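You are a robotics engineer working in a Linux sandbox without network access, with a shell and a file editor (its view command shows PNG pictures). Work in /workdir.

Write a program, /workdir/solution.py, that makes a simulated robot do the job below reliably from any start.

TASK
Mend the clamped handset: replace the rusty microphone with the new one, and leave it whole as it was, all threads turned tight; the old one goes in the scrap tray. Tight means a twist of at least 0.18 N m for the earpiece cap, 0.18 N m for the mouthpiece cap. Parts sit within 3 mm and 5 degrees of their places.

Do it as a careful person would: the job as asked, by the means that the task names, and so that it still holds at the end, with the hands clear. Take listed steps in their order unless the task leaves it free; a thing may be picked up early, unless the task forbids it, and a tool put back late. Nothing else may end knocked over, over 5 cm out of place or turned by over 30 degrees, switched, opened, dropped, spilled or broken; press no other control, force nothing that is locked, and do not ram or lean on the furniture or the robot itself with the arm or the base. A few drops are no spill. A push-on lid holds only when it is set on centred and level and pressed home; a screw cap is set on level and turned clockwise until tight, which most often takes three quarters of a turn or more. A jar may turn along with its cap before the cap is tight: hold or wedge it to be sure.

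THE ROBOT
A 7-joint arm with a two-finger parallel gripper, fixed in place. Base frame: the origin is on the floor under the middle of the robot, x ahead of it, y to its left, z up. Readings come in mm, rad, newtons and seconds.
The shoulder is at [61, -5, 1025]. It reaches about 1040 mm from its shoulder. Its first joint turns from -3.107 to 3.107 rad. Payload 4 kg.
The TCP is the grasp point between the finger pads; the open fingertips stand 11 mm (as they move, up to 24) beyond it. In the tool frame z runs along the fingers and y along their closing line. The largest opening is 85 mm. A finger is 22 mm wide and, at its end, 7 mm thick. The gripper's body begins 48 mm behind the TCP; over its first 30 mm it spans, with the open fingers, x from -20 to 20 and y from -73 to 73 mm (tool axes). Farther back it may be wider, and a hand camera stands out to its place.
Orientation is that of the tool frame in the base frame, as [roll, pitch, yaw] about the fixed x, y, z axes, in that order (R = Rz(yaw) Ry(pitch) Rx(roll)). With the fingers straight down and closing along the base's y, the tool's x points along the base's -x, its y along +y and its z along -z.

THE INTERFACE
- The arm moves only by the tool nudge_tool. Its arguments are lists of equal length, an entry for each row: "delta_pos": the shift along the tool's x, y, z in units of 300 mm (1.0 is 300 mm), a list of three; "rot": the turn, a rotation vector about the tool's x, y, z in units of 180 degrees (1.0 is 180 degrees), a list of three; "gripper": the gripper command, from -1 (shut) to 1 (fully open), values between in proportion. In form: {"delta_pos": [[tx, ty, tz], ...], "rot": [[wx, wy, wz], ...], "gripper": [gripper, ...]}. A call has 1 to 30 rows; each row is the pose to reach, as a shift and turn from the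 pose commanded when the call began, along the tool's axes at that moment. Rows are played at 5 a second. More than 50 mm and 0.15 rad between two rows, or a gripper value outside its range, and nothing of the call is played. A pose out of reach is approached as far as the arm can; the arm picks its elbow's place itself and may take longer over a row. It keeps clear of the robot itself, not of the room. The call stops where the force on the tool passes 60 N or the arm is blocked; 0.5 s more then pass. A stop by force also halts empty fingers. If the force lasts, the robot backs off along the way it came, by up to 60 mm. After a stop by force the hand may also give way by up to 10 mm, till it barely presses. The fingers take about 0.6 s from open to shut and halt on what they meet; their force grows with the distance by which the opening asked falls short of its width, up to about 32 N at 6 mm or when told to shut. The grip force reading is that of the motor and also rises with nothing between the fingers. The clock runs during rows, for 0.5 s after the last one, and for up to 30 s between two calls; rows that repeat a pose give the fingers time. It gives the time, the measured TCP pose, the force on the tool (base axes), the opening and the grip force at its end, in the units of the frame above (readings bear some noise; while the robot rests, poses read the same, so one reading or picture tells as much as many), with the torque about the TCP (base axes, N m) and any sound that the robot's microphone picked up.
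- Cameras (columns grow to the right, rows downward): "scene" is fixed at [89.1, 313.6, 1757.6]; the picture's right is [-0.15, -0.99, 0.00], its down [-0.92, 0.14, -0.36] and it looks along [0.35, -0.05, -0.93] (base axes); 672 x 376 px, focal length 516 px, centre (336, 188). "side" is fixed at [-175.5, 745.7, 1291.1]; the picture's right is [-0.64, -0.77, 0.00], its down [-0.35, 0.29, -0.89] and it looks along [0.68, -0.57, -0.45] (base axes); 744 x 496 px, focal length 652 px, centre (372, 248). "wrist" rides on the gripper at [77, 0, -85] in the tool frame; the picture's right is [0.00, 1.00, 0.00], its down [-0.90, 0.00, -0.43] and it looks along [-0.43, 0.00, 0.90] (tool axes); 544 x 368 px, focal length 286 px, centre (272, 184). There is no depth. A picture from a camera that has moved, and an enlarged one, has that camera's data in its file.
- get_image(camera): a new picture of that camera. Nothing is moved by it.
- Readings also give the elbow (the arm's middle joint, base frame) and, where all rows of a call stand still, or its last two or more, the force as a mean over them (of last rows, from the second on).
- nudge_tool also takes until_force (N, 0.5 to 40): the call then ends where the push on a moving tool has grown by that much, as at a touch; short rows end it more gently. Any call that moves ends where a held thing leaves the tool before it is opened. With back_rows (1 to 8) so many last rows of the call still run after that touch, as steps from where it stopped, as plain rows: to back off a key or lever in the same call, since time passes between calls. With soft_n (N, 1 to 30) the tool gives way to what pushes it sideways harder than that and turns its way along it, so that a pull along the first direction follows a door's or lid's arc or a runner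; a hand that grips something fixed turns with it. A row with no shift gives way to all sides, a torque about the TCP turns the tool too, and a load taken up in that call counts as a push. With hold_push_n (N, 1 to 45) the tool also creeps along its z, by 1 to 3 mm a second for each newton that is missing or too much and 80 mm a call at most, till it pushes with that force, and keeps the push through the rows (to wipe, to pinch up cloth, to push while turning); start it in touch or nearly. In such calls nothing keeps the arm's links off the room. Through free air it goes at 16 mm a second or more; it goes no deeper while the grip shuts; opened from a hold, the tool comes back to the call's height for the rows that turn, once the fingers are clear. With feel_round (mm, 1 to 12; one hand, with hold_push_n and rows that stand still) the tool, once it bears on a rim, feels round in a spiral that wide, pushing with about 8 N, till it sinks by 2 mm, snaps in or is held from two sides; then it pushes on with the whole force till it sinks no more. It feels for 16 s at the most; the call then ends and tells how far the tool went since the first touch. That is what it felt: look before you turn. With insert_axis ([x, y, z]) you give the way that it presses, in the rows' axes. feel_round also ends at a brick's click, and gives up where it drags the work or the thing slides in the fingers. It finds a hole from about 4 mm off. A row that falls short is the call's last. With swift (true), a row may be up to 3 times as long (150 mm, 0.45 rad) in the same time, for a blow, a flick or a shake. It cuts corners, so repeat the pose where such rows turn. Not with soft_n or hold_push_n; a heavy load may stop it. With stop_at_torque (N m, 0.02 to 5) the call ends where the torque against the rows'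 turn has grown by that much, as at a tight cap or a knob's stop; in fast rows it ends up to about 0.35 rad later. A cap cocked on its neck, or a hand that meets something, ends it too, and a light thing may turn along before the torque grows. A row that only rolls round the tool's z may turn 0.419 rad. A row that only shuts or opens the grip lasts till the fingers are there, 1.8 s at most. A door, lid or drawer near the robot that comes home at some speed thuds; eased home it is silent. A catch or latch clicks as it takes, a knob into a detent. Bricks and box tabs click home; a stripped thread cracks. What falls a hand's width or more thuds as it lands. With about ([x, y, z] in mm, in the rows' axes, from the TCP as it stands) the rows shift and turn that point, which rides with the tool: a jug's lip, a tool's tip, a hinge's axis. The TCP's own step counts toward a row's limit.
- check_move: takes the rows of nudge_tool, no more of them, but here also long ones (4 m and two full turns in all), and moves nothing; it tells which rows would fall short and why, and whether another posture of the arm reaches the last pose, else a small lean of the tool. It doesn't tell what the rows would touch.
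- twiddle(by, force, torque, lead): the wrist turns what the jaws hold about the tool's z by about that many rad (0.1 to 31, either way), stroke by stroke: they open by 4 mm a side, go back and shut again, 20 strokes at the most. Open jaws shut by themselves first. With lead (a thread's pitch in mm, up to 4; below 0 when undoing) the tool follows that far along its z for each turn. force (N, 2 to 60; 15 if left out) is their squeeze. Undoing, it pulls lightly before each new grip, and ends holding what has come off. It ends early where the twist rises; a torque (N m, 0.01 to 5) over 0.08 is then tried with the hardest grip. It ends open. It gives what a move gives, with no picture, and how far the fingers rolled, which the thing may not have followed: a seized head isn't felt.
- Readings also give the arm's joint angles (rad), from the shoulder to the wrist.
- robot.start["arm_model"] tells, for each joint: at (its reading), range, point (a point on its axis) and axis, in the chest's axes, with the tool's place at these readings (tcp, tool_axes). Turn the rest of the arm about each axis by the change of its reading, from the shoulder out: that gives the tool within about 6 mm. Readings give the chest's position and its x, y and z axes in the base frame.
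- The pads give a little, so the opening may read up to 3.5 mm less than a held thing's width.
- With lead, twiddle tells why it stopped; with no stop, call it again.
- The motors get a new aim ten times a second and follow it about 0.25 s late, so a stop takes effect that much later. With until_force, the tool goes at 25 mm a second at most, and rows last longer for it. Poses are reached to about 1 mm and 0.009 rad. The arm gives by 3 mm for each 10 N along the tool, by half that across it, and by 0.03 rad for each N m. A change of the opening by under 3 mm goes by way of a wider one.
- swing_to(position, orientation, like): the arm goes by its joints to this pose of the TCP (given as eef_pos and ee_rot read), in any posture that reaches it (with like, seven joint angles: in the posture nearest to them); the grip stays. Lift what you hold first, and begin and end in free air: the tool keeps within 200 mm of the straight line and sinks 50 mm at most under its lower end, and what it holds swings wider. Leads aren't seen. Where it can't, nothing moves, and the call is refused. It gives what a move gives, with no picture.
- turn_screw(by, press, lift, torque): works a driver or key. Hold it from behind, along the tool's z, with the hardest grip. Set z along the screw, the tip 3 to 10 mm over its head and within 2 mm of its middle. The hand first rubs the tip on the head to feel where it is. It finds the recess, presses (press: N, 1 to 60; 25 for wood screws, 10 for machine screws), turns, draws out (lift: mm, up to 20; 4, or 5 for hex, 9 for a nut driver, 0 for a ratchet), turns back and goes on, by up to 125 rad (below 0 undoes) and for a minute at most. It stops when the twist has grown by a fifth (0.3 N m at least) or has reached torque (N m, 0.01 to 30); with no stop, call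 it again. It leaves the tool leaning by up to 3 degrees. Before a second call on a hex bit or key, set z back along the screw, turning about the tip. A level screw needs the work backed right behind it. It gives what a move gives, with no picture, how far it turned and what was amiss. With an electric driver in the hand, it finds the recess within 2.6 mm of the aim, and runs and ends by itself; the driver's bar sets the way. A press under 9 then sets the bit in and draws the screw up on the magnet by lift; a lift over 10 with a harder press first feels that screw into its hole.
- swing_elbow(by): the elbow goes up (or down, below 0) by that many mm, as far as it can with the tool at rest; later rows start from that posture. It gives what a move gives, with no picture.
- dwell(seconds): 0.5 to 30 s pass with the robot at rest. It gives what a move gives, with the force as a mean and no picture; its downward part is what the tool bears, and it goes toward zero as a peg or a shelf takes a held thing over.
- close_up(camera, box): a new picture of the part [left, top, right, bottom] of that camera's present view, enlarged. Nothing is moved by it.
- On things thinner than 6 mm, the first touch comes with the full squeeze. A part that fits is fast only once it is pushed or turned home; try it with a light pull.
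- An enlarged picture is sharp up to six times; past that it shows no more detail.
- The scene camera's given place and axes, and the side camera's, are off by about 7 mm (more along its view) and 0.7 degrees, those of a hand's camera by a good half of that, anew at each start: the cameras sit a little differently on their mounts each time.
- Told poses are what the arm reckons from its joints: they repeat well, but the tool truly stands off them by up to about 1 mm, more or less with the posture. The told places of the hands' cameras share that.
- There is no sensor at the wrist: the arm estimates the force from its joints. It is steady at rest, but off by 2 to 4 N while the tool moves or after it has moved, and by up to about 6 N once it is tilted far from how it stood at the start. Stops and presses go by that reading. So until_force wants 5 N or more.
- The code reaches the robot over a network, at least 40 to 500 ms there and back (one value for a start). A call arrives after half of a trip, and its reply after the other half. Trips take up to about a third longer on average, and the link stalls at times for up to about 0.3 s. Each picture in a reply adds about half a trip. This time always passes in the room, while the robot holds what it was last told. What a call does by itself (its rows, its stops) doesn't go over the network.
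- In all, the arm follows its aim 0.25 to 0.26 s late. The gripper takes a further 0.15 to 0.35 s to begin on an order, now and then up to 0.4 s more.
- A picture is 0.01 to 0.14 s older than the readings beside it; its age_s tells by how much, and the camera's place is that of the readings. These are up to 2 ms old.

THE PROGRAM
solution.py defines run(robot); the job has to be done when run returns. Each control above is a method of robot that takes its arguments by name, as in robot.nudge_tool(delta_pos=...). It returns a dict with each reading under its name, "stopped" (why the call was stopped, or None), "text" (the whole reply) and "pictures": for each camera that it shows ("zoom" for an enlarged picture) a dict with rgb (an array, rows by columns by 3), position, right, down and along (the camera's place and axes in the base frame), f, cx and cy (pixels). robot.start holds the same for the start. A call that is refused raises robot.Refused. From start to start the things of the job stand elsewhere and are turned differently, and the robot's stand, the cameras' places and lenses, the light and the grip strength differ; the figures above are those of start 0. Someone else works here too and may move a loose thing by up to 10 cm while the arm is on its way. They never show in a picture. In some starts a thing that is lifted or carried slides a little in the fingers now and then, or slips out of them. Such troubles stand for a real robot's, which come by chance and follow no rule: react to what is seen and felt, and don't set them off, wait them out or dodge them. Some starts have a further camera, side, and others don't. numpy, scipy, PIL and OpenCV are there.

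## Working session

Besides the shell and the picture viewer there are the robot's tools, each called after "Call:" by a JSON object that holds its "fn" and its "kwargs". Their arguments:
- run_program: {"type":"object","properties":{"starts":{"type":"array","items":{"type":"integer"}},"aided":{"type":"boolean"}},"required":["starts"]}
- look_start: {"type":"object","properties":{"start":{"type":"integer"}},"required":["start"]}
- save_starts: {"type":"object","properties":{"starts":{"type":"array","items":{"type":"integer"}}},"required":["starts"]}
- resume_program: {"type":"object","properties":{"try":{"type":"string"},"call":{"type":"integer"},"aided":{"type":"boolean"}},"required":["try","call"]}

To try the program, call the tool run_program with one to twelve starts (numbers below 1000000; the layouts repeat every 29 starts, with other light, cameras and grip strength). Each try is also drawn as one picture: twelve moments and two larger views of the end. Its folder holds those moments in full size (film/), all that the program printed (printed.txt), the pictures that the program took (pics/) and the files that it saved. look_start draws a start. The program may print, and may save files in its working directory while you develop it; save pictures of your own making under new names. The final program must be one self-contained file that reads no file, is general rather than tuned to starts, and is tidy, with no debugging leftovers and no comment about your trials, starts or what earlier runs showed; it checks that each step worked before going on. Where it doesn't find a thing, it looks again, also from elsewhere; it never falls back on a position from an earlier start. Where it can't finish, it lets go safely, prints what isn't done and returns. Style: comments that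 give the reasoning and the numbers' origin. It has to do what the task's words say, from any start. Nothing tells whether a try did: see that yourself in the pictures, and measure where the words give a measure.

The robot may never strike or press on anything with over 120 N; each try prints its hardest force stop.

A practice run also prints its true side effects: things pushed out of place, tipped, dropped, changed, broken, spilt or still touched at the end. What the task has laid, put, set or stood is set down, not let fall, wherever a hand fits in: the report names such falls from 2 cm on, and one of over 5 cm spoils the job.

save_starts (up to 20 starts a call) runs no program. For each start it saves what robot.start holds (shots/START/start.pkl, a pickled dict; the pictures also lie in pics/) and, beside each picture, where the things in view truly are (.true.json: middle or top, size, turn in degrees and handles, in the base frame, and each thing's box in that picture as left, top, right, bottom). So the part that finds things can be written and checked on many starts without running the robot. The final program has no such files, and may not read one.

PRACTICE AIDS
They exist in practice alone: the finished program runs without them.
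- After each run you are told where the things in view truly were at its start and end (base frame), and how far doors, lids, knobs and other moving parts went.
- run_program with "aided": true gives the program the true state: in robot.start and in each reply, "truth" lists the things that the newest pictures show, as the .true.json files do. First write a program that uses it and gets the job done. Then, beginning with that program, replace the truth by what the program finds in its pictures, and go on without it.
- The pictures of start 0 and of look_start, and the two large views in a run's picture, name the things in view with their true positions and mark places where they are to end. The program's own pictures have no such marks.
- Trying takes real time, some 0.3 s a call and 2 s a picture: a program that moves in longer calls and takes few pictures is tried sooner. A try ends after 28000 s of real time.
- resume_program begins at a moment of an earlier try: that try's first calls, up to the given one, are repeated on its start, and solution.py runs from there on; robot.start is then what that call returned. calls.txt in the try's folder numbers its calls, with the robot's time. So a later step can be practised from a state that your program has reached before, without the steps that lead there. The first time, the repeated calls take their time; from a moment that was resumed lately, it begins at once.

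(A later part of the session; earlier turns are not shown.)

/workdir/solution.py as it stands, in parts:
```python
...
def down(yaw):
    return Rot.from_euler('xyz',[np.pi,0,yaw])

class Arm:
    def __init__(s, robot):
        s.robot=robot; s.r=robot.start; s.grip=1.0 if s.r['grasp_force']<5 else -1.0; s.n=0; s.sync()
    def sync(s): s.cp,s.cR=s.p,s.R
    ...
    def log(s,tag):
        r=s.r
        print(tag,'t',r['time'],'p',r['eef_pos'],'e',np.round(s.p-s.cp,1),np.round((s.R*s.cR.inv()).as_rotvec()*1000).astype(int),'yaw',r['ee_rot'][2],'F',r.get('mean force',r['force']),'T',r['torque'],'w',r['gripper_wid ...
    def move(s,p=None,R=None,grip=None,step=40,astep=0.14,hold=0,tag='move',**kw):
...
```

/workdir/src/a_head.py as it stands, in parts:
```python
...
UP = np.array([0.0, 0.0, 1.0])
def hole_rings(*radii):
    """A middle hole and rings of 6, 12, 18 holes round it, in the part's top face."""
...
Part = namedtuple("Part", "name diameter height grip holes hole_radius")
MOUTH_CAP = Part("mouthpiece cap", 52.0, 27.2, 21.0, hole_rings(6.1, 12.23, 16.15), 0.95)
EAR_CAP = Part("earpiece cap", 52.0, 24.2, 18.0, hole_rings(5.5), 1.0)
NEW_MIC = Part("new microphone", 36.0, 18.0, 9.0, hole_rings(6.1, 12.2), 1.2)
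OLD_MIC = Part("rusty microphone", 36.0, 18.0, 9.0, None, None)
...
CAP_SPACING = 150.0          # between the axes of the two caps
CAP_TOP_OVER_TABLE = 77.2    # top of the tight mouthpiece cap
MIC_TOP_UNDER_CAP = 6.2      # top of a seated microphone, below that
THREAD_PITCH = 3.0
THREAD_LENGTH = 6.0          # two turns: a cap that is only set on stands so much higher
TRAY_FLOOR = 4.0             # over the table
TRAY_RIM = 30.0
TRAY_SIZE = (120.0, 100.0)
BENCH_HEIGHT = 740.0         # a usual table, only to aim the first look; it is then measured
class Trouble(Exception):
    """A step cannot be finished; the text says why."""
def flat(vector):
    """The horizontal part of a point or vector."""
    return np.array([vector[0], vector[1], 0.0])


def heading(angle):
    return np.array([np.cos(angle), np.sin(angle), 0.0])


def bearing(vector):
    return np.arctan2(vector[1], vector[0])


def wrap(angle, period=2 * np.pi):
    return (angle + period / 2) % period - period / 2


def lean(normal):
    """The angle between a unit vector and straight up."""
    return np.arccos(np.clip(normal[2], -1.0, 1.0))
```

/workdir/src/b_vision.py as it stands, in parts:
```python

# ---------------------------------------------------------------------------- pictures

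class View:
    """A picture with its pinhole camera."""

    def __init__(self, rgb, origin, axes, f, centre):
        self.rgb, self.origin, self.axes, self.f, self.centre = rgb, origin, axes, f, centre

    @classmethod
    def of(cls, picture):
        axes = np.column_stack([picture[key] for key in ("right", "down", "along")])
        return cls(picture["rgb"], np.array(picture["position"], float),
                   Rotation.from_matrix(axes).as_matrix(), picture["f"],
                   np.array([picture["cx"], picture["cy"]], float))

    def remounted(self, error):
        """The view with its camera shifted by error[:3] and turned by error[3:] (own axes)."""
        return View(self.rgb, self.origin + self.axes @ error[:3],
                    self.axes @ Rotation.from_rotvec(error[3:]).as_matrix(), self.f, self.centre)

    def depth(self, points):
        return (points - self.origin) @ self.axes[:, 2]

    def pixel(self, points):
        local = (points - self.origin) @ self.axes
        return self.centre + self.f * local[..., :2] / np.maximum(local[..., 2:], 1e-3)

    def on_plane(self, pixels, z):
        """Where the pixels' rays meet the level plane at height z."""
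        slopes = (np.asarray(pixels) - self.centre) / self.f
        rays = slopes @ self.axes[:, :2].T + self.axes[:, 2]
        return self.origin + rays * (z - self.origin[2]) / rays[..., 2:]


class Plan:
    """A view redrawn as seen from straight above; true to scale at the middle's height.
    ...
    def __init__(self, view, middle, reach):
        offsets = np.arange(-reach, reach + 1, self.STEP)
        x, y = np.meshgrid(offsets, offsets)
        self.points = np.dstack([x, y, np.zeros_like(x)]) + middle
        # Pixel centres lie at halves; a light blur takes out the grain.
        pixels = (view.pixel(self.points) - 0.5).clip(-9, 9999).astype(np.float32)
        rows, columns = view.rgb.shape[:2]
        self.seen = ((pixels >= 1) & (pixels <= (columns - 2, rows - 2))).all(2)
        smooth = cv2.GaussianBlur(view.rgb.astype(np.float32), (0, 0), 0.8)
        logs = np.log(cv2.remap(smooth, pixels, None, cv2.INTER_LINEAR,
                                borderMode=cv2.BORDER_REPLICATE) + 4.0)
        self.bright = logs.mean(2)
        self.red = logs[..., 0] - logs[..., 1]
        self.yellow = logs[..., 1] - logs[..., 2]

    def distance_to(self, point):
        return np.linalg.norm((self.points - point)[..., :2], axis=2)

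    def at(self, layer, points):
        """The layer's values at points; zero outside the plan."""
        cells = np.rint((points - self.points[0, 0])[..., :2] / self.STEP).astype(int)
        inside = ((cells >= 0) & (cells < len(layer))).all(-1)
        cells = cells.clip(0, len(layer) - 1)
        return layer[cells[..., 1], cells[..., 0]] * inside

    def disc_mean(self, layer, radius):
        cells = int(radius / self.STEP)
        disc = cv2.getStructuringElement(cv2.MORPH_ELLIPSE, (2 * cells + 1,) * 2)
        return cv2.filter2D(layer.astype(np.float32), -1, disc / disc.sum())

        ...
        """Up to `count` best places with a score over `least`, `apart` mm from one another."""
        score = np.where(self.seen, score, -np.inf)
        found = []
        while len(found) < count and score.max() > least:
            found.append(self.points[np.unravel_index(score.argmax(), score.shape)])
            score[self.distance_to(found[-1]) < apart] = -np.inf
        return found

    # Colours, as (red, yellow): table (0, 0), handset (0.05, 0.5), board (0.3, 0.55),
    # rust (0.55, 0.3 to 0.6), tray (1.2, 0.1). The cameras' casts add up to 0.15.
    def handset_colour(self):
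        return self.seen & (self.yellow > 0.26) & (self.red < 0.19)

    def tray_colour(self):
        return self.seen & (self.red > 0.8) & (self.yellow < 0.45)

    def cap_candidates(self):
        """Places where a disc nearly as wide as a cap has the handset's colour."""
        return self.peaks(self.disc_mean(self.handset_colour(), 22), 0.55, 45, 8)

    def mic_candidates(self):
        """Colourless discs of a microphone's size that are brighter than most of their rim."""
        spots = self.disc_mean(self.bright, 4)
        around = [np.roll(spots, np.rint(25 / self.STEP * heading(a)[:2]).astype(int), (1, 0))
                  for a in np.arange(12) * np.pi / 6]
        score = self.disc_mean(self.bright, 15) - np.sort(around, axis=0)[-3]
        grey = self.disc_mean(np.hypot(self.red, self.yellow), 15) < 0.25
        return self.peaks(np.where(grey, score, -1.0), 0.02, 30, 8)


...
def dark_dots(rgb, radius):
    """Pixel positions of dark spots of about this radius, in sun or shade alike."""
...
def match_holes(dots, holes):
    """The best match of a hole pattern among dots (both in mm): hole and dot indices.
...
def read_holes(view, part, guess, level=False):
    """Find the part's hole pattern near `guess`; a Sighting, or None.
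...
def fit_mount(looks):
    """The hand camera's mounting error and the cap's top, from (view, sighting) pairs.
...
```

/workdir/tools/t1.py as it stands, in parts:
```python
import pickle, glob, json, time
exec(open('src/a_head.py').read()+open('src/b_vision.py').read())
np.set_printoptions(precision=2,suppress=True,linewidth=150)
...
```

View /workdir/v/a.png

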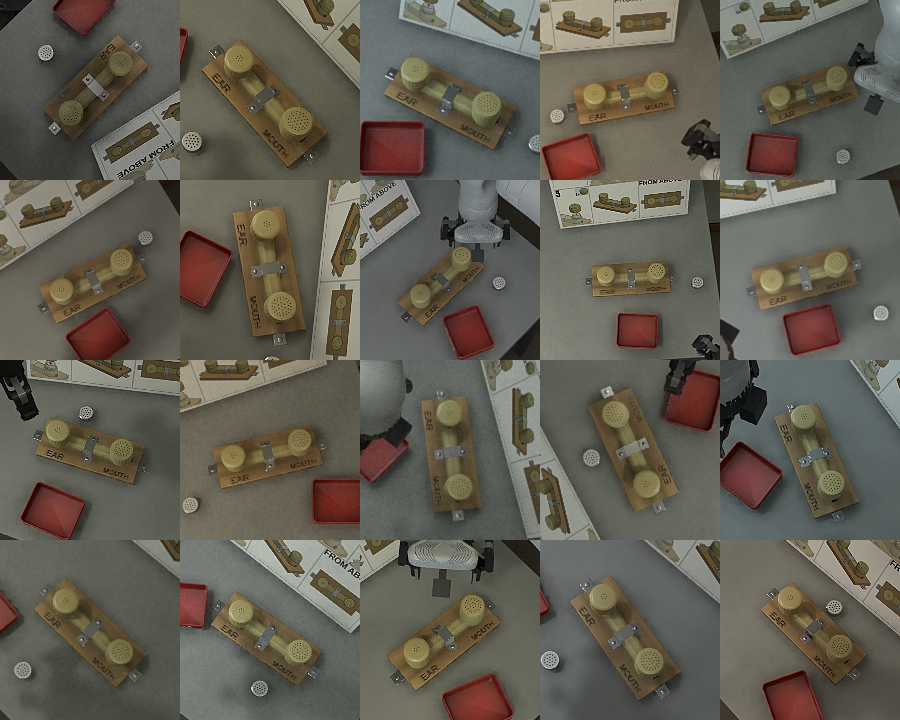

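```bash
cd /workdir; python3 - <<'E'
import re
p='src/a_head.py'; s=open(p).read()
s=s.replace('52.0, 27.2, 21.0','52.0, 27.2, 22.0').replace('52.0, 24.2, 18.0','52.0, 24.2, 19.0').replace('hole_rings(6.1, 12.2), 1.2','hole_rings(5.43, 10.85), 1.15')
open(p,'w').write(s)
p='src/b_vision.py'; s=open(p).read()
s=s.replace('''    def __init__(self, rgb, origin, axes, f, centre):
        self.rgb, self.origin, self.axes, self.f, self.centre = rgb, origin, axes, f, centre
''','''    def __init__(self, rgb, origin, axes, f, centre):
        self.rgb, self.origin, self.axes, self.f, self.centre = rgb, origin, axes, f, centre
        self.clear = np.ones(rgb.shape[:2], np.uint8)  # 0 where the robot's own hand is
''')
s=s.replace('''        rows, columns = view.rgb.shape[:2]
        self.seen = ((pixels >= 1) & (pixels <= (columns - 2, rows - 2))).all(2)
        smooth = cv2.GaussianBlur(view.rgb.astype(np.float32), (0, 0), 0.8)
        logs = np.log(cv2.remap(smooth, pixels, None, cv2.INTER_LINEAR,
                                borderMode=cv2.BORDER_REPLICATE) + 4.0)
        self.bright = logs.mean(2)
        self.red = logs[..., 0] - logs[..., 1]
        self.yellow = logs[..., 1] - logs[..., 2]
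''','''        self.seen = cv2.remap(view.clear, pixels, None, cv2.INTER_NEAREST) > 0
        logs = np.log(cv2.GaussianBlur(view.rgb.astype(np.float32), (0, 0), 0.8) + 4.0)
        bright, tint = logs.mean(2), logs[..., :2] - logs[..., 1:]
        # Table, leaflet and arm are grey: the brighter, paler pixels tell the camera's cast.
        pale = (bright >= np.median(bright)) & (np.abs(tint).max(2) < 0.25)
        tint -= np.median(tint[pale], axis=0) if pale.any() else 0.0
        layers = cv2.remap(np.dstack([bright, tint]), pixels, None, cv2.INTER_LINEAR,
                           borderMode=cv2.BORDER_REPLICATE)
        self.bright, self.red, self.yellow = cv2.split(layers)
''')
a=s.index('    # Colours, as (red'); b=s.index('    def cap_candidates')
s=s[:a]+'''    # Measured colours, as (red, yellow): table (0, 0), handset (0.08, 0.34), board (0.21, 0.35),
    # rust (0.5, 0.2 to 0.5), tray (0.65 to 1.1, 0.05). The limits lie between them.
    def handset_colour(self):
        return self.seen & (self.yellow > 0.2) & (self.red < 0.145)

    def tray_colour(self):
        return self.seen & (self.red > 0.5) & (self.yellow < 0.25 * self.red)

    def rust_colour(self):
        return self.seen & (self.red > 0.32) & (self.yellow > 0.3 * self.red)

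    def bare_table(self):
        """Cells that are grey, about as bright as the table, and have no edge in them."""
        grey = self.seen & (self.disc_mean(np.hypot(self.red, self.yellow), 2) < 0.12)
        if not grey.any():
            return grey
        # A thing's outline changes the brightness by 5 % or more a mm, a shadow's by under 2 %.
        slope = np.hypot(*np.gradient(self.bright, self.STEP))
        shade = self.bright - np.median(self.bright[grey])
        return grey & (slope < 0.025) & (shade > -0.6) & (shade < 0.25)

    def room(self, free):
        """For each cell, the distance to the nearest cell that is not free."""
        return cv2.distanceTransform(np.pad(free, 1).astype(np.uint8), cv2.DIST_L2,
                                     5)[1:-1, 1:-1] * self.STEP

    def fit_tray(self):
        """The tray's middle, the bearing of its long side and the share of it seen in red."""
        evidence = np.where(self.tray_colour(), 1.0, -1.0 * self.seen).astype(np.float32)
        offsets = np.arange(-40, 41) * self.STEP  # covers half the tray's diagonal
        grid = np.dstack(np.meshgrid(offsets, offsets))
        best = None, 0.0, 0.0
        for angle in np.arange(0, np.pi, np.radians(5)):
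            shape = ((np.abs(grid @ heading(angle)[:2]) < TRAY_SIZE[0] / 2)
                     & (np.abs(grid @ heading(angle + np.pi / 2)[:2]) < TRAY_SIZE[1] / 2))
            score = cv2.filter2D(evidence, -1, (shape / shape.sum()).astype(np.float32),
                                 borderType=cv2.BORDER_CONSTANT)
            if score.max() > best[2]:
                best = self.points[np.unravel_index(score.argmax(), score.shape)], angle, score.max()
        return best

'''+s[b:]
s=s.replace("self.disc_mean(self.handset_colour(), 22), 0.55, 45, 8)","self.disc_mean(self.handset_colour(), 24), 0.55, 45, 8)")
s=s.replace("self.disc_mean(np.hypot(self.red, self.yellow), 15) < 0.25","self.disc_mean(np.hypot(self.red, self.yellow), 15) < 0.12")
open(p,'w').write(s)
E
cat > src/c_hand.py <<'E'

# ---------------------------------------------------------------------------- the hand

class Slipped(Exception):
    """The held part has left the fingers."""


def upright(yaw):
    """Fingers straight down, the hand camera on the side that `yaw` points to."""
    return Rotation.from_euler("xyz", [np.pi, 0.0, yaw])


def fingertip_reach(opening):
    """How far the fingertips stand beyond the TCP: they swing forward as they close."""
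    return np.interp(opening, [0, 36, 52, 85], [24, 23, 21, 11])


class Hand:
    """Moves in base-frame terms. nudge_tool works from the last commanded pose, kept here."""

    ROW_SHIFT, ROW_TURN, ROWS = 40.0, 0.14, 30  # within nudge_tool's limits
    TOUCH = 6.0  # the force reading drifts by up to 4 N in motion

    def __init__(self, robot):
        self.robot = robot
        self.load = None
        self.adopt(robot.start)
        self.opening = self.width

    def adopt(self, reply):
        """Take the measured pose as the commanded one, after moves that the robot chose."""
        self.reply = reply
        self.aim, self.aim_turn = self.tcp, self.turn

    @property
    def tcp(self):
        return np.array(self.reply["eef_pos"], float)

    @property
    def turn(self):
        return Rotation.from_euler("xyz", self.reply["ee_rot"])

    @property
    def yaw(self):
        return bearing(self.aim_turn.apply([1.0, 0.0, 0.0]))

    @property
    def width(self):
        return self.reply["gripper_width"]

    def spans(self, part):
        return abs(self.width - part.diameter) < 4.0  # the pads give by up to 3.5 mm

    def follow(self, poses, **options):
        """Play (position, orientation) rows; True if the robot ended them early."""
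        for first in range(0, len(poses), self.ROWS):
            rows = poses[first:first + self.ROWS]
            back = self.aim_turn.inv()
            self.reply = self.robot.nudge_tool(
                delta_pos=[(back.apply(p - self.aim) / 300.0).tolist() for p, _ in rows],
                rot=[((back * turn).as_rotvec() / np.pi).tolist() for _, turn in rows],
                gripper=[float(np.clip(self.opening / 42.5 - 1, -1, 1))] * len(rows), **options)
            self.aim, self.aim_turn = rows[-1]
            ended = bool(self.reply["stopped"]) or "out of reach" in self.reply["text"]
            if ended:
                self.adopt(self.reply)
            if self.load and not self.spans(self.load):
                part, self.load = self.load, None
                raise Slipped(f"the {part.name} slipped out of the fingers")
            if ended:
                return True
        return False

    def line(self, position, turn=None, step=ROW_SHIFT, start=None):
        """Rows along a straight line, turning the short way."""
        origin, origin_turn = start or (self.aim, self.aim_turn)
        spin = np.zeros(3) if turn is None else (turn * origin_turn.inv()).as_rotvec()
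        count = int(max(np.linalg.norm(position - origin) / step,
                        np.linalg.norm(spin) / self.ROW_TURN)) + 1
        return [(origin + (position - origin) * share,
                 Rotation.from_rotvec(spin * share) * origin_turn)
                for share in np.arange(1, count + 1) / count]

    def through_air(self, poses):
        """Play rows that should meet nothing; the last is repeated so that the arm is still."""
        if self.follow(poses + poses[-1:]):
            raise Trouble("the arm was stopped on its way: "
                          + (self.reply["stopped"] or "out of reach"))

    def move(self, position, turn=None, step=ROW_SHIFT):
        self.through_air(self.line(position, turn, step))

    def settle(self, position, turn=None, step=ROW_SHIFT):
        """Move, then trim away most of the 1 mm by which the arm may miss."""
        self.move(position, turn, step)
        for _ in range(3):
            miss = position - self.tcp
            if np.linalg.norm(miss[:2]) < 0.5 and abs(miss[2]) < 0.6:
                break
            self.move(self.aim + 0.7 * miss)

    def roll_to(self, position, yaw):
        """The turn about the vertical that ends at `yaw` and keeps the last joint in range.

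        That joint is at its middle with the camera pointing away from the robot, and with
        the elbow's help reaches somewhat past half a turn to either side.
        """
        joint = self.reply["joint angles"][6]
        now = joint + wrap(self.yaw - bearing(self.aim) - joint)
        goals = wrap(yaw - bearing(position)) + 2 * np.pi * np.array([0, -1, 1])
        goals = goals[np.abs(goals) < np.pi + 0.1]
        goal = goals[np.abs(goals - now).argmin()]
        return goal - now + wrap(bearing(position) - bearing(self.aim))

    def travel(self, position, yaw, clear):
        """Go upright to a place: up to height `clear`, across while turning, then down."""
        across = max(clear, min(position[2], self.aim[2]))
        roll, start_yaw = self.roll_to(position, yaw), self.yaw
        poses = self.line(flat(self.aim) + max(across, self.aim[2]) * UP)
        lifted, over = poses[-1][0], flat(position) + max(clear, position[2]) * UP
        legs = int(abs(roll) / 1.5) + 1  # in legs, since a long turn is not the short way
        for share in np.arange(1, legs + 1) / legs:
            poses += self.line(lifted + (over - lifted) * share, upright(start_yaw + roll * share),
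                               start=poses[-1])
        if over[2] > position[2]:
            poses += self.line(position, start=poses[-1])
        self.through_air(poses)

    def guarded(self, position, step=2.5):
        """Move until something resists; True if it did. Short rows keep the touch light."""
        for _ in range(4):
            before = self.tcp
            if not self.follow(self.line(position, step=step), until_force=self.TOUCH):
                return False
            if np.linalg.norm(self.tcp - before) < 1.0:
                break  # stopped twice at one place: a real touch, not the reading's drift
        return True

    def open(self, opening):
        self.load, self.opening = None, min(opening, 85.0)
        self.follow([(self.aim, self.aim_turn)] * 3)

    def grasp(self, part):
        """Shut the fingers; True if they halt at the part's width."""
        self.open(0.0)
        self.load = part if self.spans(part) else None
        return self.load is not None

    def twiddle(self, **arguments):
        """Turn a cap stroke by stroke; returns the robot's reason for ending, if any."""
        self.load = None
        self.adopt(self.robot.twiddle(**arguments))
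        self.opening = 0.0 if self.reply["grasp_force"] > 5 else self.width
        return self.reply["stopped"] or ""


class Eyes:
    """The cameras. The hand camera's views are corrected for its mounting error."""

    def __init__(self, robot, hand):
        self.robot, self.hand = robot, hand
        self.mount_error = np.zeros(6)
        self.first = {name: View.of(picture) for name, picture in robot.start["pictures"].items()}
        self.fixed = [name for name in ("scene", "side") if name in self.first]
        wrist, back = self.first["wrist"], hand.turn.inv()
        self.wrist_offset = back.apply(wrist.origin - hand.tcp)
        self.wrist_axes = back.as_matrix() @ wrist.axes

    def look(self, camera):
        view = View.of(self.robot.get_image(camera=camera)["pictures"][camera])
        if camera != "wrist":
            return view
        view = view.remounted(self.mount_error)
        # Blank the fingers and their links (tool axes, from the gripper's given sizes).
        pad = self.hand.width / 2
        outline = [(x, side * y, z) for side in (-1, 1) for x, y, z in
                   [(14, pad + 12, 26), (22, pad + 35, -20), (22, 80, -48), (-60, 80, -20)]]
        if self.hand.load:
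            outline += [(pad + 5, side * pad, 42) for side in (-1, 1)]
        pixels = view.pixel(self.hand.turn.apply(outline) + self.hand.tcp).astype(np.int32)
        cv2.fillConvexPoly(view.clear, cv2.convexHull(pixels), 0)
        return view

    def enlarge(self, camera, point, span):
        """An enlarged view of `span` mm round a point, or None if that is out of the picture."""
        whole = self.first[camera]
        if camera == "wrist":
            whole = View(whole.rgb, self.hand.tcp + self.hand.turn.apply(self.wrist_offset),
                         self.hand.turn.as_matrix() @ self.wrist_axes, whole.f, whole.centre)
        size, middle = np.array(whole.rgb.shape[1::-1]), whole.pixel(point)
        if whole.depth(point) < 30 or (middle < 0).any() or (middle > size).any():
            return None
        # No finer than six times, past which a picture shows nothing more.
        half = np.clip(span / 2 * whole.f / whole.depth(point), size[1] / 12, size[1] / 2)
        middle = middle.clip(half, size - half)
        box = [int(edge) for edge in (*(middle - half), *(middle + half))]
        view = View.of(self.robot.close_up(camera=camera, box=box)["pictures"]["zoom"])
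        return view.remounted(self.mount_error) if camera == "wrist" else view

    def read(self, part, guess, camera="wrist", level=False):
        """The part's pose by its holes, if it is within some 15 mm of the guess."""
        view = self.enlarge(camera, guess, part.diameter + 24)
        return view and read_holes(view, part, guess, level)

E
cat > src/d_job.py <<'E'

# ---------------------------------------------------------------------------- the job

class Job:
    TRIES = 5
    TIGHT = 0.35  # N m: about twice the 0.18 asked, and half of what the fingers can apply

    def __init__(self, robot):
        self.hand = Hand(robot)
        self.eyes = Eyes(robot, self.hand)
        self.mouth = self.ear = None  # the tops of the tight caps
        self.table = BENCH_HEIGHT
        self.tray = self.tray_yaw = None
        self.places = {}  # where each loose part's top was last known to be

    # ---- getting about

    @property
    def cruise(self):
        """TCP height at which a held part, reaching 35 mm below it, clears the caps by 20 mm."""
        return self.table + CAP_TOP_OVER_TABLE + 55.0

    def go(self, place, yaw=None, height=None):
        """Bring the hand over a place."""
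        yaw = self.hand.yaw if yaw is None else yaw
        self.hand.travel(flat(place) + (height or self.cruise) * UP, yaw, self.cruise)

    def side_yaw(self, place):
        """Camera to one side as seen from the robot, whichever side is the shorter turn."""
        return min((bearing(place) + side * np.pi / 2 for side in (-1, 1)),
                   key=lambda yaw: abs(self.hand.roll_to(place, yaw)))

    def overlook(self, place):
        """Look down on a place from 340 mm over the table, well above the leaflet.

        With the camera pointing away from the robot, the fingers hide only what is nearer
        to the robot, and the picture's long side runs along the table.
        """
        self.go(place, bearing(place), self.table + 340.0)
        return self.eyes.look("wrist")

    def lookouts(self, near):
        """Views in which to search for something, from the cheapest to the most roundabout."""
        yield "wrist", self.eyes.look("wrist")
        for camera in self.eyes.fixed:
            yield camera, self.eyes.look(camera)
        for sideways, inward in ((0.0, 0.0), (0.45, 60.0), (-0.45, 60.0), (0.9, 0.0), (-0.9, 0.0)):
            distance = np.clip(np.linalg.norm(near[:2]) - inward, 350.0, 680.0)
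            yield "wrist", self.overlook(distance * heading(bearing(near) + sideways))
            yield "scene", self.eyes.look("scene")  # the arm now hides another part of it

    # ---- finding the handset

    def find_mouthpiece(self):
        """The mouthpiece cap is the disc of the handset's colour that has 37 holes."""
        scene = self.eyes.first["scene"]
        middle = scene.on_plane(scene.centre, BENCH_HEIGHT + CAP_TOP_OVER_TABLE)
        for camera, view in self.lookouts(middle):
            for guess in Plan(view, middle, 600).cap_candidates():
                seen = self.eyes.read(MOUTH_CAP, guess, camera)
                # The leaflet's drawings of it are smaller, so seem far away, and are aslant.
                if seen and abs(seen.top[2] - guess[2]) < 80 and lean(seen.normal) < 0.4:
                    return seen.top
        raise Trouble("the handset was not found")

    def measure_handset(self):
        """Find both caps exactly, and the hand camera's mounting error along the way."""
        hand, top = self.hand, self.find_mouthpiece()
        self.table = top[2] - CAP_TOP_OVER_TABLE
        yaw = self.side_yaw(top)
        self.go(top, yaw, top[2] + 150.0)
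        seen = self.eyes.read(MOUTH_CAP, top)
        for guess in [] if seen else Plan(self.eyes.look("wrist"), top, 120).cap_candidates():
            seen = seen or self.eyes.read(MOUTH_CAP, guess)
        if not seen:
            raise Trouble("the hand camera does not see the mouthpiece cap")
        top = seen.top
        self.table = top[2] - CAP_TOP_OVER_TABLE

        # Opposite sides tell the camera's sideways error, two leans its error along the
        # fingers, and two distances its error in aim.
        looks = []
        for side, distance, tilt in ((0, 120, 0.0), (0, 55, 0.3), (0, 55, -0.3), (0, 55, 0.0),
                                     (np.pi, 55, 0.0), (np.pi, 120, 0.0)):
            if abs(wrap(yaw + side - hand.yaw)) > 1.0:
                self.go(top, yaw + side)
            turn = upright(yaw + side) * Rotation.from_rotvec([0.0, tilt, 0.0])
            hand.move(top - turn.apply([0.0, 0.0, distance]), turn)
            view = self.eyes.enlarge("wrist", top, 70)
            seen = read_holes(view, MOUTH_CAP, top)
            if seen:
                looks.append((view, seen))
        if len(looks) < 5:
            raise Trouble("the mouthpiece cap was not seen well enough")
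        self.eyes.mount_error, self.mouth, misfit = fit_mount(looks)
        if misfit > 0.6:
            raise Trouble("the views of the mouthpiece cap do not agree")
        self.table = self.mouth[2] - CAP_TOP_OVER_TABLE

        ear_level = self.mouth - (MOUTH_CAP.height - EAR_CAP.height) * UP
        self.overlook(self.mouth)
        for camera, view in self.lookouts(self.mouth):
            for guess in Plan(view, ear_level, 220).cap_candidates():
                if abs(np.linalg.norm(guess - ear_level) - CAP_SPACING) < 30:
                    seen = self.eyes.read(EAR_CAP, guess, camera, level=True)
                    if seen:
                        self.ear = seen.top
                        return
        raise Trouble("the earpiece cap was not found")

    # ---- finding loose things

    def find_tray(self):
        for _, view in self.lookouts(self.mouth if self.tray is None else self.tray):
            if self.see_tray(view, self.mouth, 500) > 0.7:
                return
        raise Trouble("the scrap tray was not found")

    def see_tray(self, view, near, reach):
        """Update the tray's place from a view; returns the share of it that was seen."""
        middle, yaw, share = Plan(view, flat(near) + (self.table + TRAY_RIM) * UP, reach).fit_tray()
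        if share > 0.1:
            self.tray, self.tray_yaw = flat(middle) + (self.table + TRAY_FLOOR) * UP, yaw
        return share

    def search(self, part):
        """Search the table for a part that shows its holes; its top's rough place."""
        near = self.places.get(part.name, self.mouth)
        level = flat(near) + (self.table + part.height) * UP
        for camera, view in self.lookouts(near):
            plan = Plan(view, level, 450)
            for guess in plan.mic_candidates() if part is NEW_MIC else plan.cap_candidates():
                seen = self.eyes.read(part, guess, camera)
                if seen and -40 < seen.top[2] - level[2] < 90 and lean(seen.normal) < 0.5:
                    self.places[part.name] = seen.top if camera == "wrist" else guess
                    return
        raise Trouble(f"the {part.name} was not found")

    def locate(self, part):
        """Go over a part and measure it from there, searching if it is not where it was."""
        for _ in range(self.TRIES):
            place = self.places[part.name]
            self.go(place)
            seen = self.eyes.read(part, place)
            if seen and np.linalg.norm((seen.top - place)[:2]) < 25:
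                self.places[part.name] = seen.top
                return seen
            self.search(part)
        raise Trouble(f"the {part.name} could not be measured")

    def parking_spot(self, avoid=()):
        """The bare place near the mouthpiece, and on the robot's side of it, for the cap."""
        middle = flat(self.mouth) + self.table * UP
        along = (self.ear - self.mouth) / CAP_SPACING
        free = False
        for place in (self.mouth, (self.mouth + self.ear) / 2 - 90 * heading(bearing(self.mouth))):
            plan = Plan(self.overlook(place), middle, 330)
            free = free | plan.bare_table()
        for place in (self.places[NEW_MIC.name], *avoid):  # the fingers need room there, too
            free &= plan.distance_to(place) > 45
        # Only bare patches that reach the handset's board are surely this table.
        room = plan.room(free)
        patches = cv2.connectedComponents((room > 6).astype(np.uint8))[1]
        by_board = (plan.distance_to(self.mouth + 75 * along) < 75) & (patches > 0)
        room *= np.isin(patches, patches[by_board])
        outward = (plan.points - middle) @ heading(bearing(middle))
        score = np.minimum(room, 70) - 0.08 * plan.distance_to(middle) - 0.1 * outward.clip(0)
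        score[(room < 42) | (np.linalg.norm(plan.points[..., :2], axis=2) < 330)] = -np.inf
        if not np.isfinite(score.max()):
            raise Trouble("there is no room to put the cap down")
        return plan.points[np.unravel_index(score.argmax(), score.shape)]

    def grasp_yaw(self, part, top):
        """The hand's turn that leaves the fingers most room beside a part on the table."""
        plan = Plan(self.eyes.look("wrist"), flat(top) + self.table * UP, 110)
        own = plan.distance_to(top) < part.diameter / 2 + 14  # with its side and its shadow
        room = plan.room(plan.bare_table() | own | ~plan.seen)
        room = np.minimum(room, self.room_by_layout(plan.points))
        reach = np.arange(part.diameter / 2 + 12, 70, 4.0)  # pads out to the knuckles

        def merit(yaw):
            closing = heading(yaw + np.pi / 2)
            least = plan.at(room, top + np.concatenate([reach, -reach])[:, None] * closing).min()
            # The leaflet and the wall are on the far side; keep the camera away from there.
            return (min(least, 30.0) - 6 * max(0.0, np.cos(yaw - bearing(top)))
                    - abs(self.hand.roll_to(top, yaw)))

        return max(self.hand.yaw + np.radians(np.arange(0, 360, 10)), key=merit)

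    def room_by_layout(self, points):
        """Distance from points to the handset and the tray, which a view may not show whole."""
        axis = flat(self.ear - self.mouth) / CAP_SPACING
        offsets = (points - self.mouth) * (1, 1, 0)
        beside = offsets - (offsets @ axis).clip(0, CAP_SPACING)[..., None] * axis
        in_tray = (points - self.tray) @ np.column_stack(
            [heading(self.tray_yaw), heading(self.tray_yaw + np.pi / 2)])
        outside = (np.abs(in_tray) - np.array(TRAY_SIZE) / 2).clip(0)
        return np.minimum(np.linalg.norm(beside, axis=-1) - MOUTH_CAP.diameter / 2,
                          np.linalg.norm(outside, axis=-1))

    # ---- picking up and setting down

    @staticmethod
    def grasp_point(part, top):
        return top + (fingertip_reach(part.diameter) - part.grip) * UP

    def grip(self, part, top, yaw):
        """Lower the open fingers round a part and shut them; True if they hold it."""
        hand, point = self.hand, self.grasp_point(part, top)
        hand.opening = part.diameter + 22
        # From here the fingertips are 10 mm over the part, and all of it is in view.
        self.go(top, yaw, point[2] + part.grip + 10)
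        if part.holes is not None:
            seen = self.eyes.read(part, top, level=part is EAR_CAP)
            if not seen or np.linalg.norm(seen.top - top) > 6:
                return False
            point = self.grasp_point(part, seen.top)
        if hand.guarded(point + 2 * UP, step=4.0):
            return False
        hand.settle(point)
        if hand.grasp(part):
            return True
        hand.open(part.diameter + 22)
        return False

    def pick_up(self, part):
        for _ in range(self.TRIES):
            seen = self.locate(part)
            if self.grip(part, seen.top, self.grasp_yaw(part, seen.top)):
                return
        raise Trouble(f"the {part.name} could not be grasped")

    def in_fingers(self, part):
        """The held part's top and normal in the tool's axes."""
        hand = self.hand
        nominal = np.array([0.0, 0.0, fingertip_reach(part.diameter) - part.grip])
        seen = part.holes is not None and self.eyes.read(part, hand.tcp + hand.turn.apply(nominal))
        if not seen:
            return nominal, -UP
        return hand.turn.inv().apply(seen.top - hand.tcp), hand.turn.inv().apply(seen.normal)

    def lower(self, part, top, start):
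        """Lower the held part, level, from `start` mm above until it touches.

        `top` is where its top should then be; returns how much higher it has stopped, or
        None if it met nothing.
        """
        hand, known = self.hand, None
        for _ in range(3):  # until it has stayed put in the fingers during the last move
            offset, normal = self.in_fingers(part)
            if known is not None and np.linalg.norm(offset - known) < 0.5:
                break
            known = offset
            turn = upright(hand.yaw) * Rotation.align_vectors([-UP], [normal])[0]
            goal = top - turn.apply(offset)
            hand.settle(goal + start * UP, turn, step=25.0)
        if not hand.guarded(hand.aim - (start + 4) * UP):
            return None
        offset, _ = self.in_fingers(part)
        return (hand.tcp + hand.turn.apply(offset) - top)[2]

    def let_go(self, part):
        """Open a little, so as to sweep nothing aside, and rise clear."""
        self.places[part.name] = self.hand.tcp + self.hand.turn.apply(
            [0.0, 0.0, fingertip_reach(part.diameter) - part.grip])
        self.hand.open(part.diameter + 14)
        self.hand.move(self.hand.aim + (part.grip + 12) * UP, step=15.0)

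    # ---- the steps

    def prepare(self):
        self.hand.opening = 85.0
        self.measure_handset()
        self.overlook(self.mouth)
        self.find_tray()
        self.search(NEW_MIC)

    def remove_cap(self):
        hand = self.hand
        spot = self.parking_spot()
        self.places[MOUTH_CAP.name] = self.mouth
        for _ in range(self.TRIES):
            self.go(self.mouth, self.side_yaw(self.mouth))
            if not self.grip(MOUTH_CAP, self.locate(MOUTH_CAP).top, hand.yaw):
                continue
            hand.twiddle(by=-20.0, lead=-THREAD_PITCH, force=20.0)
            if not hand.grasp(MOUTH_CAP) or hand.guarded(hand.aim + 18 * UP):
                self.let_go(MOUTH_CAP)
                continue
            self.go(spot)
            yaw = self.grasp_yaw(MOUTH_CAP, spot)
            self.go(spot, yaw)
            print("park", spot, self.lower(MOUTH_CAP, spot + MOUTH_CAP.height * UP, 8.0))
            self.let_go(MOUTH_CAP)
            return
        raise Trouble("the mouthpiece cap did not come off")

    def scrap_old(self):
        hand = self.hand
        seat = self.mouth - MIC_TOP_UNDER_CAP * UP
        yaw = min((self.tray_yaw + side * np.pi / 2 for side in (-1, 1)),
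                  key=lambda yaw: abs(wrap(yaw - bearing(self.tray))))
        if not self.grip(OLD_MIC, seat, yaw):
            raise Trouble("old mic not grasped")
        hand.move(hand.aim + 12 * UP, step=5.0)
        for _ in range(self.TRIES):
            before = self.tray
            self.go(self.tray - 45 * heading(hand.yaw))
            share = self.see_tray(self.eyes.look("wrist"), self.tray, 220)
            print("tray", self.tray, self.tray_yaw, share)
            if share > 0.4 and np.linalg.norm(self.tray - before) < 15:
                break
        yaw = hand.yaw + wrap(self.tray_yaw + np.pi / 2 - hand.yaw, np.pi)
        self.go(self.tray, yaw)
        print("scrap", self.lower(OLD_MIC, self.tray + OLD_MIC.height * UP, 14.0))
        self.let_go(OLD_MIC)
        self.go(self.tray - 50 * heading(hand.yaw))
        self.eyes.look("wrist")

    def seat_new(self):
        seat = self.mouth - MIC_TOP_UNDER_CAP * UP
        self.pick_up(NEW_MIC)
        self.go(seat)
        print("seat", self.lower(NEW_MIC, seat, 11.0))
        self.let_go(NEW_MIC)
        seen = self.eyes.read(NEW_MIC, seat)
        print("seated", seen.top - seat, np.degrees(lean(seen.normal)))

    def replace_cap(self):
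        rest = self.mouth + THREAD_LENGTH * UP
        self.pick_up(MOUTH_CAP)
        self.go(rest)
        print("set on", self.lower(MOUTH_CAP, rest, 19.0))
        self.let_go(MOUTH_CAP)
        seen = self.eyes.read(MOUTH_CAP, rest)
        print("resting", seen.top - rest, np.degrees(lean(seen.normal)), np.degrees(seen.spin))
        self.tighten(MOUTH_CAP, self.mouth, seen.top)

    def tighten(self, cap, home, top):
        for _ in range(2):
            self.grip(cap, top, self.side_yaw(home))
            before = self.eyes.read(cap, top, level=cap is EAR_CAP)
            why = self.hand.twiddle(by=16.0, lead=THREAD_PITCH, force=15.0, torque=self.TIGHT)
            self.let_go(cap)
            seen = self.eyes.read(cap, home, level=cap is EAR_CAP)
            print("tighten", why, self.hand.reply.get("fingers rolled"), seen.top - home,
                  np.degrees(wrap(seen.spin - before.spin, np.pi / 3)))
            top = seen.top

    def check_earpiece(self):
        self.go(self.ear, self.side_yaw(self.ear))
        self.ear = self.eyes.read(EAR_CAP, self.ear, level=True).top
        self.tighten(EAR_CAP, self.ear, self.ear)


def run(robot):
    job = Job(robot)
    for step in (job.prepare, job.remove_cap, job.scrap_old, job.seat_new, job.replace_cap,
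                 job.check_earpiece):
        print("STEP", step.__name__)
        step()
    job.go(job.hand.tcp, height=job.cruise + 60)
E
cat > src/z_dev.py <<'E'


# ---- development logging only
np.set_printoptions(precision=2, suppress=True, linewidth=200)
_run = run
class _Log:
    def __init__(s, robot):
        s.r = robot; s.start = robot.start; s.Refused = robot.Refused; s.n = 0; s.last = {}
    def __getattr__(s, name):
        def call(**kw):
            r = getattr(s.r, name)(**kw); s.n += 1
            if 'eef_pos' in r:
                extra = {k: v for k, v in r.items() if k in ('fingers rolled', 'strokes') or 'sound' in k or 'reach' in k or 'heard' in k}
                opt = {k: v for k, v in kw.items() if k not in ('delta_pos', 'rot', 'gripper')}
                print(f"   #{s.n} {name[:5]} t{r['time']} p{r['eef_pos']} y{r['ee_rot'][2]} w{r['gripper_width']} g{r['grasp_force']} Fz{r['force'][2]} Tz{r['torque'][2]} j7 {r['joint angles'][6]}", opt or '', (r['stopped'] or '')[:90], extra or '')
                known = ('time','eef_pos','ee_rot','force','mean force','torque','gripper_width','grasp_force','joint','elbow','chest','stopped','fingers','strokes')
                for l in r['text'].splitlines():
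                    if not l.startswith(known): print('      TEXT', l[:200])
            else:
                print(f"   #{s.n} {name} {kw}")
            for t in r.get('truth') or []:
                if 'centre' in t and ('micro' in t['name'] or 'piece' in t['name'] or 'tray' in t['name']):
                    v = (t['centre'], t.get('yaw'), t.get('tilt'))
                    if s.last.get(t['name']) != v:
                        s.last[t['name']] = v; print('      TRUE', t['name'], *v)
            return r
        return call
_read = Eyes.read
def _logged_read(self, part, guess, *a, **k):
    s = _read(self, part, guess, *a, **k)
    print('      read', part.name, guess, '->', s and (s.top, np.degrees(s.normal[:2]), round(float(np.degrees(wrap(s.spin, np.pi/3))), 1), len(s.holes)))
    if s and part is EAR_CAP:
        pass
    return s
Eyes.read = _logged_read
def run(robot):
    import traceback
    try:
        _run(_Log(robot))
    except Exception:
        print('CRASH', traceback.format_exc()[-900:])
    print('.' * 2500)
E
cat > tools/build.sh <<'E'
#!/bin/bash
cd /workdir
cat src/a_head.py src/b_vision.py src/c_hand.py src/d_job.py > solution.py
[ "$1" = final ] || cat src/z_dev.py $2 >> solution.py
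python3 -c "import ast;ast.parse(open('solution.py').read())"
E
chmod +x tools/build.sh; sed -i "s/    print('.' \* 2500)//" src/z_dev.py; tools/build.sh
python3 tools/t1.py | tail -43 | cut -c1-90
python3 - <<'E'
import json
exec(open('/workdir/src/a_head.py').read()+open('/workdir/src/b_vision.py').read())
from PIL import Image
import glob
# ear cap ring radius from the side/scene close-ups
for n in ('005','006'):
    c=json.load(open(f'/workdir/runs/003_start0/pics/{n}_zoom.json')); c['rgb']=np.array(Image.open(f'/workdir/runs/003_start0/pics/{n}_zoom.png').convert('RGB'))
    v=View.of(c)
    for part,g in ((EAR_CAP,[407,343,814.]),(MOUTH_CAP,[513,237,817.])):
        g=np.array(g); px=dark_dots(v.rgb,1.0/(v.depth(g)/v.f)); P=v.on_plane(px,g[2]); P=P[np.linalg.norm(P-g,axis=1)<25]
        h,p=match_holes(P[:,:2],part.holes)
        if len(h): print(n,part.name,len(h),np.linalg.norm(P[p[1:7]]-P[p[0]],axis=1).mean())
E
```

```text
  radii 5.438837011483412 10.842235038948855
mic3 [511.63 236.7  810.87] [-0.    0.17] 19
  radii 5.435164294363907 10.845252450554973
0 scene 0/7(7) 1/7(4) 2/8(4) side 3/7(9) 0/7(7) 3/8(6) 0.3s
1 scene 0/6(4) 1/6(11) 3/8(12) side 1/8(17) 4/8(24) NONE 0.4s
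2 scene 0/7(17) 1/7(7) 1/8(14) side 0/8(26) 1/8(23) 4/8(21) 0.6s
3 scene 0/4(1) 1/4(5) 0/8(2) side 3/8(2) 1/8(22) 3/8(5) 0.6s
4 scene 0/7(22) 1/7(21) 4/8(5) side 2/8(6) 1/8(4) NONE 0.4s
5 scene 0/4(21) 1/4(17) 1/8(19) side NONE NONE 4/8(16) 0.5s
6 scene 0/6(16) 1/6(8) 5/8(6) side 2/8(3) 0/8(17) 3/8(6) 0.5s
7 scene 0/4(7) 1/4(11) 1/8(11) side 4/8(21) 2/8(29) 1/8(15) 0.5s
8 scene 0/3(11) 1/3(5) 2/8(2) side 0/8(3) 1/8(19) 1/8(5) 0.5s
9 scene 0/6(11) 1/6(9) 6/8(1) side 2/8(9) 3/8(12) NONE 0.4s
10 scene 0/7(33) 1/7(19) 1/8(16) side 0/8(3) 1/8(29) 3/8(2) 0.4s
11 scene 1/4(11) 0/4(18) 1/8(15) side 2/8(1) 5/8(10) 1/8(4) 0.4s
12 scene 1/4(11) 0/4(9) 2/8(14) side 4/8(8) 1/8(26) 1/8(4) 0.5s
13 scene 0/7(16) 1/7(7) 7/8(11) side 2/8(4) 0/8(13) 3/8(7) 0.5s
14 scene 0/7(15) 1/7(4) 0/8(2) side 3/8(20) NONE 5/8(16) 0.4s
15 scene 0/7(24) 1/7(14) 1/8(12) side 3/8(19) 0/8(6) 2/8(15) 0.4s
16 scene 0/6(9) 1/6(2) 0/8(8) side 0/8(6) 1/8(26) 3/8(2) 0.4s
17 scene 0/4(25) 1/4(23) 3/8(15) side 3/8(15) 2/8(31) 4/8(19) 0.4s
18 scene 0/4(8) 1/4(8) 1/8(10) side 2/8(15) 0/8(15) NONE 0.4s
19 scene 0/5(33) 1/5(27) 0/8(31) side 1/8(12) 3/8(18) 5/8(26) 0.4s
20 scene 0/6(22) 1/6(23) 2/8(13) side NONE NONE NONE 0.4s
21 scene 0/5(22) 1/5(19) 1/8(18) side 2/8(27) 1/8(10) 1/8(2) 0.5s
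22 scene 0/7(9) 1/7(7) 2/8(22) side 5/8(29) 3/8(35) 7/8(16) 0.4s
23 scene 0/6(14) 1/6(7) 2/8(9) side 2/8(13) 1/8(1) 6/8(11) 0.4s
24 scene 0/4(2) 1/4(7) 1/8(5) side 3/8(8) 5/8(5) 4/8(7) 0.4s
25 scene 0/4(4) 1/4(6) 0/8(5) side 2/8(25) 0/8(7) 7/8(24) 0.4s
26 scene 0/7(13) 1/7(15) 2/8(12) side 0/8(27) 2/8(21) NONE 0.4s
27 scene 0/5(4) 1/5(5) 3/8(10) side 2/8(18) 3/8(4) 6/8(1) 0.4s
28 scene 0/6(15) 1/6(15) 2/8(4) side 1/8(1) 3/8(4) NONE 0.5s
29 scene 0/8(16) 1/8(7) 2/8(10) side 2/8(9) 0/8(19) 2/8(10) 0.4s
30 scene 0/5(14) 1/5(10) 2/8(11) side 0/8(12) 2/8(28) 3/8(30) 0.3s
31 scene 0/6(9) 1/6(17) 2/8(20) side 1/8(15) 2/8(11) NONE 0.4s
32 scene NONE 1/7(28) 3/8(21) side 2/8(6) 1/8(11) 2/8(8) 0.3s
33 scene 0/7(3) 1/7(4) 2/8(19) side 3/8(32) NONE NONE 0.3s
34 scene 0/4(16) 1/4(20) 0/8(10) side 3/8(8) NONE 5/8(8) 0.3s
35 scene 0/4(16) 1/4(16) 0/8(15) side 2/8(34) 0/8(3) 0/8(18) 0.4s
36 scene 0/7(21) 1/7(11) 1/8(6) side 4/8(14) 2/8(27) 2/8(6) 0.4s
37 scene 0/7(27) 1/7(22) 4/8(5) side 1/8(6) 2/8(7) 2/8(10) 0.4s
38 scene 0/7(33) NONE 5/8(20) side 0/8(7) 1/8(20) 6/8(6) 0.4s
39 scene 0/5(16) 1/5(8) 3/8(8) side 2/8(6) 1/8(20) 5/8(4) 0.4s
005 earpiece cap 7 5.0840919449534665
005 mouthpiece cap 37 6.159048988263702
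006 earpiece cap 7 5.088359778168338
006 mouthpiece cap 35 6.149781708533884
```

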